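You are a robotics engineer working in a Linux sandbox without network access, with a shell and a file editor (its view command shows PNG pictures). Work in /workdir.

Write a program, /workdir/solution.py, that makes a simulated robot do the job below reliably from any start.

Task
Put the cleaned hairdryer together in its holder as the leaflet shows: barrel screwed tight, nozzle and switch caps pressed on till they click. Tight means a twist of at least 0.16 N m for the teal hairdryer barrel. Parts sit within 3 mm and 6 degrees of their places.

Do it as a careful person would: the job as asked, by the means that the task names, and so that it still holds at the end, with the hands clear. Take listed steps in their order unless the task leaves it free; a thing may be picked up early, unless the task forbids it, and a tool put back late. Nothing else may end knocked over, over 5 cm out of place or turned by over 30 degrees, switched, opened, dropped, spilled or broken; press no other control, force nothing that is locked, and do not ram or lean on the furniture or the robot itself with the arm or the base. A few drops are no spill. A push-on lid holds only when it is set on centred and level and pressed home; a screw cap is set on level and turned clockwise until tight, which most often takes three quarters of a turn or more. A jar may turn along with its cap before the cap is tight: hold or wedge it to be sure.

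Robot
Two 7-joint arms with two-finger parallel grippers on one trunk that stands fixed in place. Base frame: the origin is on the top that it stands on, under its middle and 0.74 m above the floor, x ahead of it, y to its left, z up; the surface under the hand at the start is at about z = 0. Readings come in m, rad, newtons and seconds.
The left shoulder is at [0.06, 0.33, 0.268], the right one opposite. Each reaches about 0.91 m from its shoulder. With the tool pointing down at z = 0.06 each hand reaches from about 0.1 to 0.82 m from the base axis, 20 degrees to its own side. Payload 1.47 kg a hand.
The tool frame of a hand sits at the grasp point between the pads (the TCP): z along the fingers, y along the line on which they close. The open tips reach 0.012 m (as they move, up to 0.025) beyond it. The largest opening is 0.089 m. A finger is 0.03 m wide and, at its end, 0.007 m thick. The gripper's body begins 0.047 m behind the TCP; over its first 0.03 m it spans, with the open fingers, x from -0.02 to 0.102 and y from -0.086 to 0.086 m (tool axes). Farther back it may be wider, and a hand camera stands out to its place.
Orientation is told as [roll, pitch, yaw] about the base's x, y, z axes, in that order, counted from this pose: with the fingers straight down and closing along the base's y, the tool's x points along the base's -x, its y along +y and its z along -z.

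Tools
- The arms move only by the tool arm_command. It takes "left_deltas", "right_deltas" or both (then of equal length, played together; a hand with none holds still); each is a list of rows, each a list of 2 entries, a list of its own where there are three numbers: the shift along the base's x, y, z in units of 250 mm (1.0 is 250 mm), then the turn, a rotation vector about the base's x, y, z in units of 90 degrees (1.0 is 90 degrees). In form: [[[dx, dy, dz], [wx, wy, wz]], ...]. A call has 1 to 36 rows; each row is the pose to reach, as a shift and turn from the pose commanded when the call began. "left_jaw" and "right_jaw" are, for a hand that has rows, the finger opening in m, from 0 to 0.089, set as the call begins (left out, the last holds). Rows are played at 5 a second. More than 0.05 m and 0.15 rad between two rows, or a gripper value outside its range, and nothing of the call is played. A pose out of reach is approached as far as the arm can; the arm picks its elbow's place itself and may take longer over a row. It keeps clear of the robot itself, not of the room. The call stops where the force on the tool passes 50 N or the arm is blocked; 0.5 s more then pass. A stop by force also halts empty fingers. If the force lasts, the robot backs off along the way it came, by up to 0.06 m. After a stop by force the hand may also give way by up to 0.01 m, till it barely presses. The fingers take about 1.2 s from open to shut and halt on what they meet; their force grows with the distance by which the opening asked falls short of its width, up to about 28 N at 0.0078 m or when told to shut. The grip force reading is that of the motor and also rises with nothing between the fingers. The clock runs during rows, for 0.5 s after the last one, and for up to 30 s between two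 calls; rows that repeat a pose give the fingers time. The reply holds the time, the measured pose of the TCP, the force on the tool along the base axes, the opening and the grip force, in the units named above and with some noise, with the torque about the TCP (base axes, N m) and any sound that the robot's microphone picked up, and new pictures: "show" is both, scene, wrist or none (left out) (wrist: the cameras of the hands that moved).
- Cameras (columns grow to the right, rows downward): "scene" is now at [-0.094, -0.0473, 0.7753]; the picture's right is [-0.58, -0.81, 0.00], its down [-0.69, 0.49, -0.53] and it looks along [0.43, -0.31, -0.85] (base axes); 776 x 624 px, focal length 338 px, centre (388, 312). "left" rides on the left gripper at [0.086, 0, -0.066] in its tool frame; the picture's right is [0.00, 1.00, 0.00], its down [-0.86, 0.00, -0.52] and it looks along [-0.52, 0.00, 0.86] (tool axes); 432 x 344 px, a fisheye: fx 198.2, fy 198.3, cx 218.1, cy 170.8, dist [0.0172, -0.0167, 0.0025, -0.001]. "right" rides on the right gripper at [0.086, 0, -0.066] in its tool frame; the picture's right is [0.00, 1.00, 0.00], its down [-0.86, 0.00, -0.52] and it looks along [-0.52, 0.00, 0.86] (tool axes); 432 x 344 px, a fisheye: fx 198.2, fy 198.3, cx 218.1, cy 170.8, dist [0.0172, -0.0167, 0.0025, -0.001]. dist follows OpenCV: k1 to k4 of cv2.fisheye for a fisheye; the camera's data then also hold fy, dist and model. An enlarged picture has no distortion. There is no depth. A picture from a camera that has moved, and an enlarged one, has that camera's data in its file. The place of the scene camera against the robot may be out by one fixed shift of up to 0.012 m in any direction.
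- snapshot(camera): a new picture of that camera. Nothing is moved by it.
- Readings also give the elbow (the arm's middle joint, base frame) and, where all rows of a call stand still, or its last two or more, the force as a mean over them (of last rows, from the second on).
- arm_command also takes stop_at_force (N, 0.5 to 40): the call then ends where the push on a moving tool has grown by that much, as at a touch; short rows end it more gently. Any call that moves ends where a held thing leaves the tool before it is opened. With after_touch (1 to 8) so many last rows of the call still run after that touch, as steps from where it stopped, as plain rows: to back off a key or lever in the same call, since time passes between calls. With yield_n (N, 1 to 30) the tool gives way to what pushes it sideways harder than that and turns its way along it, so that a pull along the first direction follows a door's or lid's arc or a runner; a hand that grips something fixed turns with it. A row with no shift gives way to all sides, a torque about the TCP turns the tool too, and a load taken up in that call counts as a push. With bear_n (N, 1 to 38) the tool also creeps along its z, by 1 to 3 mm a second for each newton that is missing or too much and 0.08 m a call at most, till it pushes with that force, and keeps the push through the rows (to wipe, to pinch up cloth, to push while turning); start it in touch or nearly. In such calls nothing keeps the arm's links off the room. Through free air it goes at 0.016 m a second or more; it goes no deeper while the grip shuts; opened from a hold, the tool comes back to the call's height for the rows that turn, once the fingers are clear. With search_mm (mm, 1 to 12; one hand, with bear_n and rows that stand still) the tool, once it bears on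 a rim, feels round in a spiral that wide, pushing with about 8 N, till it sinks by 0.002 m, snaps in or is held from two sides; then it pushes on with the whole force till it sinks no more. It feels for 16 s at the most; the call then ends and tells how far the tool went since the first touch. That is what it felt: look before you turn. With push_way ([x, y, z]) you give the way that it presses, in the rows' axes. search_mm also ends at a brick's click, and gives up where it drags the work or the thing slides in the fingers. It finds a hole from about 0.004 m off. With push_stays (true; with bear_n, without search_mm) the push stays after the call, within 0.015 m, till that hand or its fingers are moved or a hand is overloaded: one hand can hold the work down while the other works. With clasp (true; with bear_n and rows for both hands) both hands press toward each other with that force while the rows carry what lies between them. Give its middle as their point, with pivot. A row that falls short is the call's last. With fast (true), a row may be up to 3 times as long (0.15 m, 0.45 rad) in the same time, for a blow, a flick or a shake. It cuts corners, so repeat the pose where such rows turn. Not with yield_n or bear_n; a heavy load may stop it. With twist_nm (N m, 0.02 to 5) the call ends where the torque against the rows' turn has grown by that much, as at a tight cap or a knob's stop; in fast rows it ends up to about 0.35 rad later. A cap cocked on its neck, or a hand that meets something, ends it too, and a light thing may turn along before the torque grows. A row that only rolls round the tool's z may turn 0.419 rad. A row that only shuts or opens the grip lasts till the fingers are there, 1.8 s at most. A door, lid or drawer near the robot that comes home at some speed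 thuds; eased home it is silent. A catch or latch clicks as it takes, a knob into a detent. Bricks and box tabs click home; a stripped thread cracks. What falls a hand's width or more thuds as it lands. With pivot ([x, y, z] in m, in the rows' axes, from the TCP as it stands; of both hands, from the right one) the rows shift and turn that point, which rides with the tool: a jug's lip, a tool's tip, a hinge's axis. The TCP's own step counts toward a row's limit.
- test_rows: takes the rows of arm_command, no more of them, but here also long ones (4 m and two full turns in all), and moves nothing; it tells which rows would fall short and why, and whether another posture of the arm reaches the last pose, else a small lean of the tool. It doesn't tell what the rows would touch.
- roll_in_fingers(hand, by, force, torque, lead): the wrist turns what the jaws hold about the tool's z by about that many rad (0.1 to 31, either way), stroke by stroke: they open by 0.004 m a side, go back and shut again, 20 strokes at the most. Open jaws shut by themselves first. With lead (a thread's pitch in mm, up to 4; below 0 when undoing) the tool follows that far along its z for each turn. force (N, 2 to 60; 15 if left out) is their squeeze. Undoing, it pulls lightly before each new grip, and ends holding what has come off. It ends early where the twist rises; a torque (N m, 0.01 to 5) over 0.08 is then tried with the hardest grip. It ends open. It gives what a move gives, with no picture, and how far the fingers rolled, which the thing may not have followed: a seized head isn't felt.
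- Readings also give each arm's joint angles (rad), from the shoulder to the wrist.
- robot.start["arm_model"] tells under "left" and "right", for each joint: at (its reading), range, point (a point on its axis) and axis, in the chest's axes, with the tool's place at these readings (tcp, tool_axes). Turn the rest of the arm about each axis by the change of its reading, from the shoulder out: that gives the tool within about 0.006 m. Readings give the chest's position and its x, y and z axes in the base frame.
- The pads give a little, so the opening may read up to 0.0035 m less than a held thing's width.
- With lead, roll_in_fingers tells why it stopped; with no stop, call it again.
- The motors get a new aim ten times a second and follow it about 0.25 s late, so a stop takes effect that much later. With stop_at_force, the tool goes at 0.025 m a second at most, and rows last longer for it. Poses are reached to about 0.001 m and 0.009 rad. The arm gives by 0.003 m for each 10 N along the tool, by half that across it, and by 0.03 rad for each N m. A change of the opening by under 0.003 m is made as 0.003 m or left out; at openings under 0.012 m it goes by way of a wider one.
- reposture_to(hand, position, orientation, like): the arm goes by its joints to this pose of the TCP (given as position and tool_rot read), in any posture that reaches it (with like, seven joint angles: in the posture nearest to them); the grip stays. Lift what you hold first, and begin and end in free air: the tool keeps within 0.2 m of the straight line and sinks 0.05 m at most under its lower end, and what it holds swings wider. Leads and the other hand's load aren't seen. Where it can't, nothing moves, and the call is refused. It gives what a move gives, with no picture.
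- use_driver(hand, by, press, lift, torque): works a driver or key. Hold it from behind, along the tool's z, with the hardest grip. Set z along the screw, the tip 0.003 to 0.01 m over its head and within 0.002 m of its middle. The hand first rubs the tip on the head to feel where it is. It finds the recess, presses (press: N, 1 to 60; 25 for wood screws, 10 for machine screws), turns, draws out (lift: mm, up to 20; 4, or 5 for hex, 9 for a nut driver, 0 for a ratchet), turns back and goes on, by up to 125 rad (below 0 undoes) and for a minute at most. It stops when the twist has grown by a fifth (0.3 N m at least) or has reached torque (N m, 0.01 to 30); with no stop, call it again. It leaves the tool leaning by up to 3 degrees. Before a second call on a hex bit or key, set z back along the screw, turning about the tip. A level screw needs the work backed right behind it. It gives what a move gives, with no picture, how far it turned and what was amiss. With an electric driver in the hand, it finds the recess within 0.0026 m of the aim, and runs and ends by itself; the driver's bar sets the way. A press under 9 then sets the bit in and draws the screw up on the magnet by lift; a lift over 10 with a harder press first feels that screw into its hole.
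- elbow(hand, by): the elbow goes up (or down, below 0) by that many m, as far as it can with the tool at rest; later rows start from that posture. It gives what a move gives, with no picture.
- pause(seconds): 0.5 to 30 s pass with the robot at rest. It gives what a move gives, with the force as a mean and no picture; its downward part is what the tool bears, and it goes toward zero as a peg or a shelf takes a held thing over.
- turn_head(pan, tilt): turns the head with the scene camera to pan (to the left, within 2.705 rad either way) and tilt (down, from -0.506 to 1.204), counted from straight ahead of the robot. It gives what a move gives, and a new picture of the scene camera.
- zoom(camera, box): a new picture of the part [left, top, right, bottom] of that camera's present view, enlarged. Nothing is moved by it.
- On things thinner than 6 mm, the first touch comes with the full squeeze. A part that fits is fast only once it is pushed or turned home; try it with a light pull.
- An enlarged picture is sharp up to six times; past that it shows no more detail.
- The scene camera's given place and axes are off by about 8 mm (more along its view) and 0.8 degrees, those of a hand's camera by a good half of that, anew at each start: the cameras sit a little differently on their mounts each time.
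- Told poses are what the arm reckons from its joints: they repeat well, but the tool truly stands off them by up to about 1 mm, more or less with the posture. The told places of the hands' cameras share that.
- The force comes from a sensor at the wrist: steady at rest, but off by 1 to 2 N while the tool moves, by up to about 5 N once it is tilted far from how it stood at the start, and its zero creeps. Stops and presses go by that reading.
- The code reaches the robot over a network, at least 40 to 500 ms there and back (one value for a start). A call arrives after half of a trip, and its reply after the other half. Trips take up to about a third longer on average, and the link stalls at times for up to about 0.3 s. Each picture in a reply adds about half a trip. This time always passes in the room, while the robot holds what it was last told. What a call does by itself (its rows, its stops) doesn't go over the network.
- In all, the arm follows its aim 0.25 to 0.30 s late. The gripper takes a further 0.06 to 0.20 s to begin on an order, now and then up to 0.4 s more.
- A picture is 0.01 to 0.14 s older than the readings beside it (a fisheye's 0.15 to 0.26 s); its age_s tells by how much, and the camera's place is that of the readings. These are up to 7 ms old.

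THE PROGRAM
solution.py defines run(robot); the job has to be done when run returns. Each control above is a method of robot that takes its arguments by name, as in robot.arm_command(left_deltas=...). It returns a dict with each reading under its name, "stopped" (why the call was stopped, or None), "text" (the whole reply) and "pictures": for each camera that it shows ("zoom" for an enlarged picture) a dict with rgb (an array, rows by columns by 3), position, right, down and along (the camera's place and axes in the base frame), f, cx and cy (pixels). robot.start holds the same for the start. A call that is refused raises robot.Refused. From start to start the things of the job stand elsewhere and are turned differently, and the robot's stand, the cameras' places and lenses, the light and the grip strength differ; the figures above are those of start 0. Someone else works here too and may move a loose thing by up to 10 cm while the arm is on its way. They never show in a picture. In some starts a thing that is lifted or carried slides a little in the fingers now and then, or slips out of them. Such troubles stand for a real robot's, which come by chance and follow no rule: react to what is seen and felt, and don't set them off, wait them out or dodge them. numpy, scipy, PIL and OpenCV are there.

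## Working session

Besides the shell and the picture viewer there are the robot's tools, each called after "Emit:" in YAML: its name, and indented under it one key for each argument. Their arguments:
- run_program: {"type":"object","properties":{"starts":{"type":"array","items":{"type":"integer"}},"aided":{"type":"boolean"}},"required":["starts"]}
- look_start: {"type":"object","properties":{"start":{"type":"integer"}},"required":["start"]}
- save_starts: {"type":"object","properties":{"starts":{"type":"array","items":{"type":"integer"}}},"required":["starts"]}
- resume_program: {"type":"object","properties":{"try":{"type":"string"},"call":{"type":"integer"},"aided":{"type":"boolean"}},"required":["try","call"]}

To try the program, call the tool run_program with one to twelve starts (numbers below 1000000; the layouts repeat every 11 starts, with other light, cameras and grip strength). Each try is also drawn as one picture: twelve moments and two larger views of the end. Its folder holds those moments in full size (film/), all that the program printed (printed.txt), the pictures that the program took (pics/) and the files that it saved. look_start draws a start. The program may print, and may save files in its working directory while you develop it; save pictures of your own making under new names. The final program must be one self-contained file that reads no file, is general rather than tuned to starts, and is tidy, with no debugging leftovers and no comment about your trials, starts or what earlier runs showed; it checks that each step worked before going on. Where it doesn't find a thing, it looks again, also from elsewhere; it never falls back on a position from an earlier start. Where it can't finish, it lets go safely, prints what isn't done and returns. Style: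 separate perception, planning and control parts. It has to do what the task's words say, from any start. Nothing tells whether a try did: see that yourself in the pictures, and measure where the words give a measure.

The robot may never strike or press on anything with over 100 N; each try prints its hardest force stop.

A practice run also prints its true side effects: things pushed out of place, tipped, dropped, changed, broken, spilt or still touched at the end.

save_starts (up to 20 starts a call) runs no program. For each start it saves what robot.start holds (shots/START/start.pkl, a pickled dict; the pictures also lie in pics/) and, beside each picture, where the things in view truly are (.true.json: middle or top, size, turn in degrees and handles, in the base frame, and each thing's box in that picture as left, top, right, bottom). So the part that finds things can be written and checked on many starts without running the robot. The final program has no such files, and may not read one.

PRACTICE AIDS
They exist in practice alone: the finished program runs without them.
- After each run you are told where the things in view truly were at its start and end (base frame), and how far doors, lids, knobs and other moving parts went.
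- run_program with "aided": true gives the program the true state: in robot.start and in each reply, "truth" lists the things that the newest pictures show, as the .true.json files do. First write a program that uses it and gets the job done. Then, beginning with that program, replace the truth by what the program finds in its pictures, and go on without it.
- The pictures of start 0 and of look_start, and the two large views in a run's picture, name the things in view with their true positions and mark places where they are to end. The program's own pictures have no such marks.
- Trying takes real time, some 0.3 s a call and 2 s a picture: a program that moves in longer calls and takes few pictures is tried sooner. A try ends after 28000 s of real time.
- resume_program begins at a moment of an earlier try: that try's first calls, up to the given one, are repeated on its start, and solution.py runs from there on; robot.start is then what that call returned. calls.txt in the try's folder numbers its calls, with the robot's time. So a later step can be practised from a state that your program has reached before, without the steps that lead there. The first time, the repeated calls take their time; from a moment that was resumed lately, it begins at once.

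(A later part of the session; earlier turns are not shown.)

View /workdir/pics/v.png

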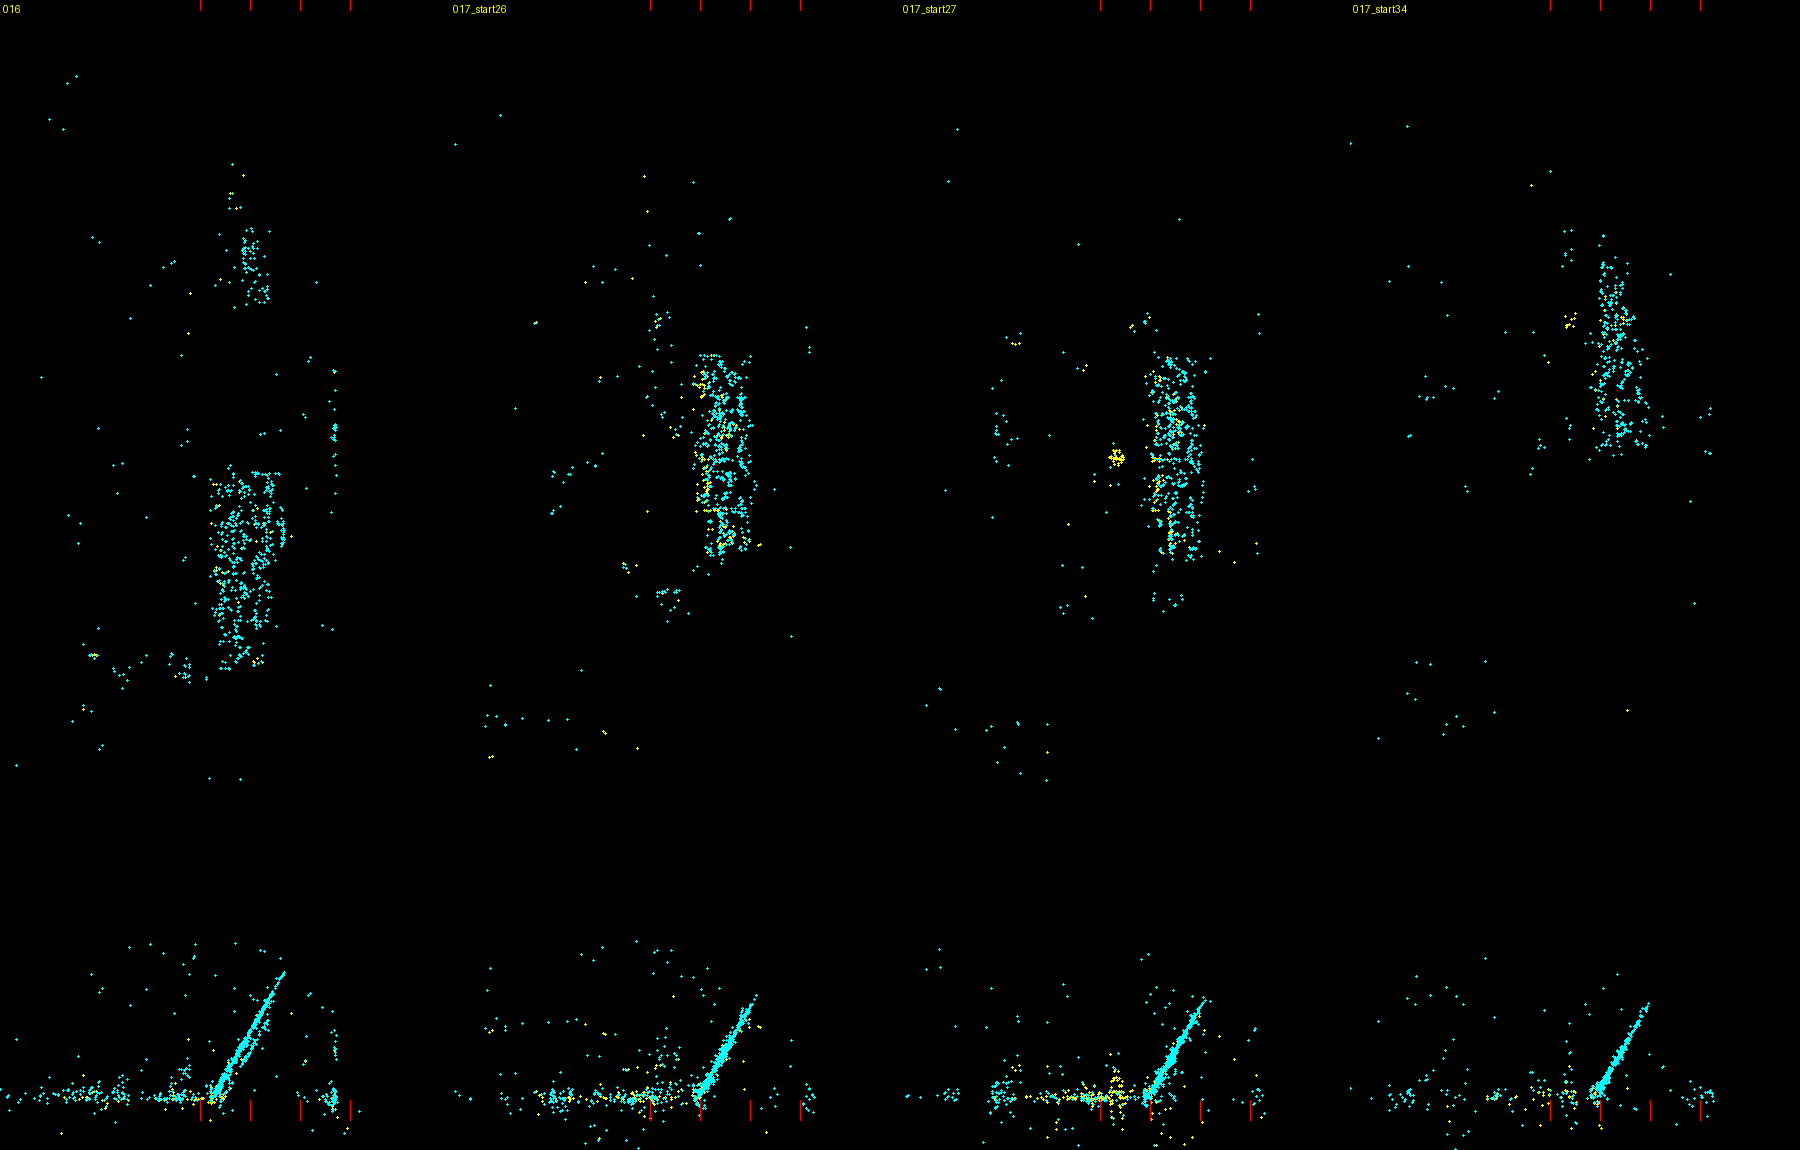

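```bash
cd /workdir && ls && ls src dev runs && wc -l src/*.py
```

```text
dev
pics
runs
shots
solution.py
src
start0
dev:
M1.pkl
Q1.pkl
Q2.pkl
base.py
cal_016.pkl
cal_017_start26.pkl
cal_017_start27.pkl
cal_017_start34.pkl
dims.py
e1.py
e10.py
e2.py
e3.py
e4.py
e5.py
e6.py
e7.py
e8.py
e9.py
kin.py
lib.py
m1.py
m2.py
m3.py
m4.py
m5.py
m6.py
m7.py
m8.py
meas.py
mech.py
model1.py
off.py
pr.sh
rec.py
rv.py
s1.py
t1.py
t2.py
t3.py
t4.py
t5.py
view.py

runs:
002_start1
003_start1
004_start1
005_start1
006_start0
007_start1
008_start1
009_start1
010_start1
011_start1
012_start1
013_start1
014_start1
015_start1
016_start20
017_start26
017_start27
017_start34

src:
a_base.py
b_shapes.py
c_vision.py
  102 src/a_base.py
  262 src/b_shapes.py
  366 src/c_vision.py
  730 total
```

```bash
cd /workdir && cat src/a_base.py src/b_shapes.py
```

```text
"""Puts the hairdryer together in its holder, in the order that its leaflet shows.

The parts are found, and their poses measured, by laying edge models of them over the pictures of the right
hand's camera. The right arm does all the work; the left one is swung out of the way.
Lengths are in mm and angles in rad. A pose is a 4 x 4 matrix, in the base frame unless its name says otherwise.
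"""
from dataclasses import dataclass, field
from functools import cached_property, lru_cache

import cv2
import numpy as np
from scipy.ndimage import maximum_filter, uniform_filter
from scipy.spatial.transform import Rotation

# ======================================================================================================================
# Geometry
# ======================================================================================================================

DEG = np.pi / 180
UP = np.array([0.0, 0.0, 1.0])


def shift(x, y, z):
    pose = np.eye(4)
    pose[:3, 3] = x, y, z
    return pose


def turn(x, y, z):
    """The pose that turns by the rotation vector (x, y, z)."""
    pose = np.eye(4)
    pose[:3, :3] = cv2.Rodrigues(np.array([x, y, z], float))[0]
    return pose


def inverse(pose):
    return np.linalg.inv(pose)


def apply(pose, points):
    return np.asarray(points) @ pose[:3, :3].T + pose[:3, 3]


def place_of(pose):
    return pose[:3, 3]


def moved(pose, by):
    return shift(*by) @ pose


def turn_between(start, end):
    """The rotation vector, about the base's axes, that takes one orientation to the other."""
    return Rotation.from_matrix(end[:3, :3] @ start[:3, :3].T).as_rotvec()


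def wrapped(angle):
    return (angle + np.pi) % (2 * np.pi) - np.pi


def bearing(vector):
    return float(np.arctan2(vector[1], vector[0]))


def toward(angle):
    return np.array([np.cos(angle), np.sin(angle), 0.0])


def tilt_of(pose):
    return float(np.arccos(np.clip(pose[2, 2], -1, 1)))


def apart(a, b):
    """The distance between two places, seen from above."""
    return float(np.hypot(a[0] - b[0], a[1] - b[1]))


def tool_pose(place, heading, lean=0.0):
    """Fingers down, the camera's side facing `heading` and lowered by `lean`; the fingers close level."""
    return shift(*place) @ turn(0, 0, heading) @ turn(0, lean, 0) @ turn(np.pi, 0, 0)


def heading_of(tool):
    return bearing(tool[:3, 1]) + np.pi / 2


def straight(start, end, step=45.0, swing=0.14):
    """Poses on the straight way from `start` (left out) to `end`."""
    way, rotation = place_of(end) - place_of(start), turn_between(start, end)
    count = max(1, int(np.ceil(max(np.linalg.norm(way) / step, np.linalg.norm(rotation) / swing))))
    poses = []
    for share in np.arange(1, count + 1) / count:
        pose = turn(*rotation * share) @ start
        pose[:3, 3] = place_of(start) + way * share
        poses.append(pose)
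    return poses


def through(corners, step=45.0, swing=0.14):
    return [pose for a, b in zip(corners, corners[1:]) for pose in straight(a, b, step, swing)]


# ======================================================================================================================
# Models of the things
# ======================================================================================================================

SAMPLING = 3.5  # between the samples on a model's edges


def unit(vectors):
    return vectors / np.maximum(np.linalg.norm(vectors, axis=-1, keepdims=True), 1e-9)


def edge_samples(starts, ends, left, right, sharp):
    """Rows of (point, direction, normal of either face, is it sharp) along straight edges."""
    starts, ends, left, right = (np.reshape(a, (-1, 3)) for a in np.broadcast_arrays(starts, ends, left, right))
    count = max(1, round(np.linalg.norm(ends - starts, axis=1).mean() / SAMPLING))
    rest = np.c_[unit(ends - starts), left, right, np.full(len(starts), float(sharp))]
    return np.vstack([np.c_[starts + (ends - starts) * (i + 0.5) / count, rest] for i in range(count)])


def drawn(corners, normal=UP):
    """Edge samples of a line that is drawn on a flat face."""
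    return np.vstack([edge_samples(np.array(a, float), np.array(b, float), normal, normal, True)
                      for a, b in zip(corners, corners[1:])])


def rectangle(x, y, z, length, width):
    return drawn([(x + a * length / 2, y + b * width / 2, z) for a, b in ((1, 1), (-1, 1), (-1, -1), (1, -1), (1, 1))])


def circle(radius, z, count=12, x=0.0, y=0.0):
    return np.array([toward(a) * radius + (x, y, z) for a in np.linspace(0, 2 * np.pi, count, endpoint=False)])


class Turned:
    """A solid round about z. Its profile of (radius, z, is it a sharp edge) runs up the outside and then inward.

    `squash` lists (z, ratio) where the section is narrower in y; a `power` above 2 squares the section off.
    """

    def __init__(self, profile, at=None, squash=((0, 1),), power=2):
        self.profile, self.squash, self.power = np.array(profile, float), np.array(squash, float).T, power
        self.at = np.eye(4) if at is None else at
        self.outside = self.profile[:np.argmax(self.profile[:, 1]) + 1]

    def contains(self, points, slack):
        x, y, z = np.moveaxis(apply(inverse(self.at), points), -1, 0)
        radii, heights = self.outside[:, 0], self.outside[:, 1]
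        reach = (np.abs(x) ** self.power + np.abs(y / np.interp(z, *self.squash)) ** self.power) ** (1 / self.power)
        return (reach < np.interp(z, heights, radii) + slack) & (z > heights[0] - slack) & (z < heights[-1] + slack)

    def edges(self):
        count = 4 * max(6, round(self.profile[:, 0].max() * np.pi / 2 / SAMPLING))
        angle = np.linspace(0, 2 * np.pi, count, endpoint=False)

        def rings(angles):
            x, y = np.cos(angles), np.sin(angles)
            scale = (np.abs(x) ** self.power + np.abs(y) ** self.power) ** (-1 / self.power)
            rows = [(0, self.profile[0, 1], 0), *self.profile, (0, self.profile[-1, 1], 0)]
            return apply(self.at, [np.c_[r * scale * x, r * scale * y * np.interp(z, *self.squash), z + 0 * x]
                                   for r, z, _ in rows])

        ring = rings(angle)
        around = rings(angle + 1e-3) - rings(angle - 1e-3)
        normal = unit(np.cross(around[1:] + around[:-1], ring[1:] - ring[:-1]))
        before, after = unit(normal + np.roll(normal, 1, 1)), unit(normal + np.roll(normal, -1, 1))
        rims = [np.c_[ring[i], unit(around[i]), normal[i - 1], normal[i], np.full(count, sharp)]
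                for i, sharp in enumerate(self.profile[:, 2], 1)]
        walls = [edge_samples(ring[i], ring[i + 1], before[i], after[i], False) for i in range(len(ring) - 1)]
        return np.vstack(rims + walls)


class Prism:
    """A convex outline of (x, z) corners, listed counter-clockwise and drawn out from -y to y."""

    def __init__(self, corners, y, at=None):
        self.corners, self.y, self.at = np.insert(np.array(corners, float), 1, 0, axis=1), y, np.eye(4) if at is None else at
        self.normals = unit(np.cross((0, 1, 0), np.roll(self.corners, -1, 0) - self.corners))

    def contains(self, points, slack):
        local = apply(inverse(self.at), points)
        beyond = local @ self.normals.T - (self.corners * self.normals).sum(1)
        return np.all(beyond < slack, axis=-1) & (np.abs(local[..., 1]) < self.y + slack)

    def edges(self):
        corners, normals, side = apply(self.at, self.corners), self.normals @ self.at[:3, :3].T, self.at[:3, 1]
        rows = []
        for i, corner in enumerate(corners):
            rows.append(edge_samples(corner - side * self.y, corner + side * self.y, normals[i - 1], normals[i], True))
            rows += [edge_samples(corners[i - 1] + out * self.y, corner + out * self.y, normals[i - 1], out, True)
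                     for out in (side, -side)]
        return np.vstack(rows)


def block(x0, x1, y, z0, z1, at=None):
    return Prism([(x0, z0), (x1, z0), (x1, z1), (x0, z1)], y, at)


@dataclass(eq=False)
class Shape:
    """What a thing is made of and looks like, in its own frame: z up from the middle of its foot."""
    name: str
    solids: list
    lines: list = field(default_factory=list)  # edges that are not those of its solids
    colours: dict = field(default_factory=dict)  # colour: points on the surface that have it
    extras: list = field(default_factory=list)  # solids whose edges are too faint to measure by
    period: float = 0.0  # the turn about z after which it looks the same; 0 for a round thing

    @cached_property
    def edges(self):
        return np.vstack([solid.edges() for solid in self.solids] + self.lines)

    @cached_property
    def face_offsets(self):
        return (self.edges[:, 6:12].reshape(-1, 2, 3) * self.edges[:, None, :3]).sum(2)

    @cached_property
    def points(self):
        """Points all over its surface."""
        points = np.vstack([solid.edges()[:, :3] for solid in self.solids + self.extras])
        return points[np.unique(np.round(points / 3), axis=0, return_index=True)[1]]

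    @cached_property
    def middle(self):
        return (self.points.min(0) + self.points.max(0)) / 2

    @cached_property
    def radius(self):
        return float(np.linalg.norm(self.points - self.middle, axis=1).max())

    @cached_property
    def height(self):
        return float(max(solid.edges()[:, 2].max() for solid in self.solids))

    def contains(self, points, slack=0.0):
        inside = np.zeros(len(points), bool)
        near = np.linalg.norm(points - self.middle, axis=1) < self.radius + abs(slack) + SAMPLING
        if near.any():
            inside[near] = np.any([solid.contains(points[near], slack) for solid in self.solids + self.extras], axis=0)
        return inside


@dataclass(eq=False)
class Body:
    """A shape at a pose."""
    shape: Shape
    pose: np.ndarray

    @property
    def place(self):
        return place_of(self.pose)

    @property
    def middle(self):
        return apply(self.pose, self.shape.middle)

    @property
    def points(self):
        return apply(self.pose, self.shape.points)

    def contains(self, points, slack=0.0):
        return self.shape.contains(apply(inverse(self.pose), points), slack)


def wall(radius, low, high, count=12):
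    return np.vstack([circle(radius, z, count) for z in np.linspace(low, high, 3)])


def patch(x, y, z, length, width):
    return np.array([(x + a * length / 2, y + b * width / 2, z) for a in (-1, 0, 1) for b in (-1, 1)])


def post(inner, outer, width, at):
    """A post of the holder, with its lead-in."""
    return Prism([(inner, PLATE_Z), (outer, PLATE_Z), (outer, 35.3), (inner + 3.1, 35.3), (inner, 30.2)], width / 2, at)


STEM_X = {"red": 62.3, "blue": 98.3}  # the switches on the housing's handle
PATCH_Z = 30.0
PLATE_Z = 12.0
ALONG_X = turn(0, np.pi / 2, 0)

HOLDER = Shape(
    "holder",
    [block(-59.6, 159.6, 49.8, 0, 11)] + [post(34.1, 46, 13.6, turn(0, 0, a * DEG)) for a in (60, -60, 135, -135)]
    + [post(17, 28, 15.2, shift(128.2, 0, 0) @ turn(0, 0, a * DEG)) for a in (90, -90)],
    lines=[drawn([*ring, ring[0]]) for x in (-48.4, 148.4) for y in (-38.5, 38.5) for ring in [circle(3.8, 13, 8, x, y)]],
    colours={"grey": np.vstack([patch(x, 0, PLATE_Z, 50, w) for x in (-20, 50, 120) for w in (20, 70)])},
    period=2 * np.pi)

HOUSING = Shape(
    "housing",
    [Turned([(33, 0, 0), (33, 43.5, 1), (29.1, 43.5, 0), (29.1, 53.5, 1), (27.1, 53.5, 1), (27.1, 45, 0)]),
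     Turned([(14, 28, 0), (14, 139, 0), (10.3, 142, 0)], shift(0, 0, 14) @ ALONG_X, squash=((0, 1.12),), power=5.5)],
    lines=[rectangle(x, 0, PATCH_Z, 26.2, 18.4) for x in STEM_X.values()],
    extras=[Turned([(9, 142, 0), (8, 156, 0)], shift(0, 0, 14) @ ALONG_X)]
    + [Turned([(3, PATCH_Z, 0), (3, 38, 0)], shift(x, 0, 0)) for x in STEM_X.values()],
    colours={"teal": np.vstack([wall(33, 10, 38, 8), patch(126, 0, 28, 16, 18)]),
             **{colour: patch(x, 0, PATCH_Z, 20, 13) for colour, x in STEM_X.items()}},
    period=2 * np.pi)

FILTER = Shape(
    "filter",
    [Turned([(25.5, 0, 0), (25.5, 4.4, 1), (22.55, 4.4, 1), (6.5, 4.4, 1), (6.5, 19.4, 0), (5.5, 20.9, 0)])],
    colours={"pale": np.vstack([circle(24, 4.4), circle(2, 21, 4)]), "grey": circle(16, 4.4)})

MOTOR = Shape(
    "motor", [Turned([(25.4, 0, 0), (25.4, 28, 1), (23, 28, 1), (13.6, 28, 0), (13.6, 62, 0), (11, 65, 1)])],
    colours={"black": np.vstack([wall(25.4, 6, 22), circle(24, 28)]), "steel": circle(6, 65)})

COIL = Shape(
    "coil", [Turned([(18.3, 0, 0), (18.3, 16, 1), (17.8, 17, 0), (17.8, 60, 0), (16, 61, 0)])],
    lines=[drawn([toward(a) * 3 + UP * 67.7, toward(a) * 16 + UP * 67.7]) for a in np.arange(6) * 60 * DEG],
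    extras=[Turned([(18, 60, 0), (16, 67.7, 0)])],
    colours={"copper": wall(17.8, 26, 54)}, period=60 * DEG)

SLEEVE = Shape(
    "sleeve", [Turned([(21.1, 0, 0), (21.1, 91, 1), (19.4, 91, 1), (19.4, 85, 0)])],
    colours={"beige": wall(21.1, 20, 75)})

BARREL = Shape(
    "barrel",
    [Turned([(32, 0, 1), (32.2, 2, 0), (32.4, 6.5, 1), (32.7, 12, 0), (31.7, 19, 0), (29.9, 26, 0), (27.9, 32, 0),
             (26.3, 40, 0), (26.1, 50, 0), (25.4, 70, 0), (25.1, 89.5, 1), (22.2, 89.5, 0), (22.2, 104.7, 1),
             (19.5, 104.7, 1), (19.5, 98, 0)])],
    colours={"teal": np.vstack([circle(r, z) for r, z in ((31.7, 19), (26.3, 40), (25.4, 70), (22.2, 98))])})

GRILLE = Shape(
    "grille", [Turned([(17.5, 0, 0), (18.3, 6.2, 0), (22.1, 6.2, 0), (22.1, 15.4, 1), (15.95, 15.4, 1), (15.95, 12, 0)])],
    colours={"steel": np.vstack([circle(19, 15.5), circle(1, 15.5, 3)])})

NOZZLE = Shape(
    "nozzle", [Turned([(26, 0, 0), (26, 25.7, 0), (29, 62, 1), (27, 62.01, 1), (27, 60, 0)],
                      squash=((25.7, 1), (62, 0.224), (62.01, 0.17)))],
    colours={"black": np.vstack([wall(26, 5, 24), circle(1, 45) * (27.6, 15.5, 1)])}, period=np.pi)

CAPS = {colour: Shape(colour + " cap", [Turned([(8, 0, 0), (8, 12.2, 0), (6.7, 13.8, 0)])],
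                      colours={colour: np.vstack([circle(4, 14, 6), circle(8, 7, 8)])}) for colour in STEM_X}

PARTS = [HOUSING, FILTER, MOTOR, COIL, SLEEVE, BARREL, GRILLE, NOZZLE, *CAPS.values()]

FULLY_OPEN = 89.0


def fingertips(opening):
    """How far the fingertips reach beyond the tool's origin: they swing on links as the gripper shuts."""
    return 12 + 55 * (np.sqrt(1 - (0.644 - (FULLY_OPEN - opening) / 110) ** 2) - 0.765)


@lru_cache(maxsize=256)
def gripper(opening):
    """The gripper, its camera and the wrist in the tool's frame, for an opening in whole mm."""
    tip, half = fingertips(opening), opening / 2
    widest = min(half + 45, 86)
    knuckle = [(half, -70), (widest, -70), (widest, -45), (half + 17, tip - 42), (half, tip - 42)]
    fingers = [solid for at in (turn(0, 0, np.pi / 2), turn(0, 0, -np.pi / 2)) for solid in (
        block(half, half + 7, 15, tip - 42, tip, at), block(half, half + 13, 8, tip - 42, tip - 9, at),
        Prism(knuckle, 14, at))]
    return Shape("gripper", fingers + [
        block(-23, 23, 52, -80, -47), block(-38, 38, 52, -165, -78), block(-58, -33, 25, -128, -85),
        block(70, 103, 22, -105, -72), Turned([(50, -290, 0), (50, -200, 0), (40, -195, 0), (40, -160, 0)])])
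```

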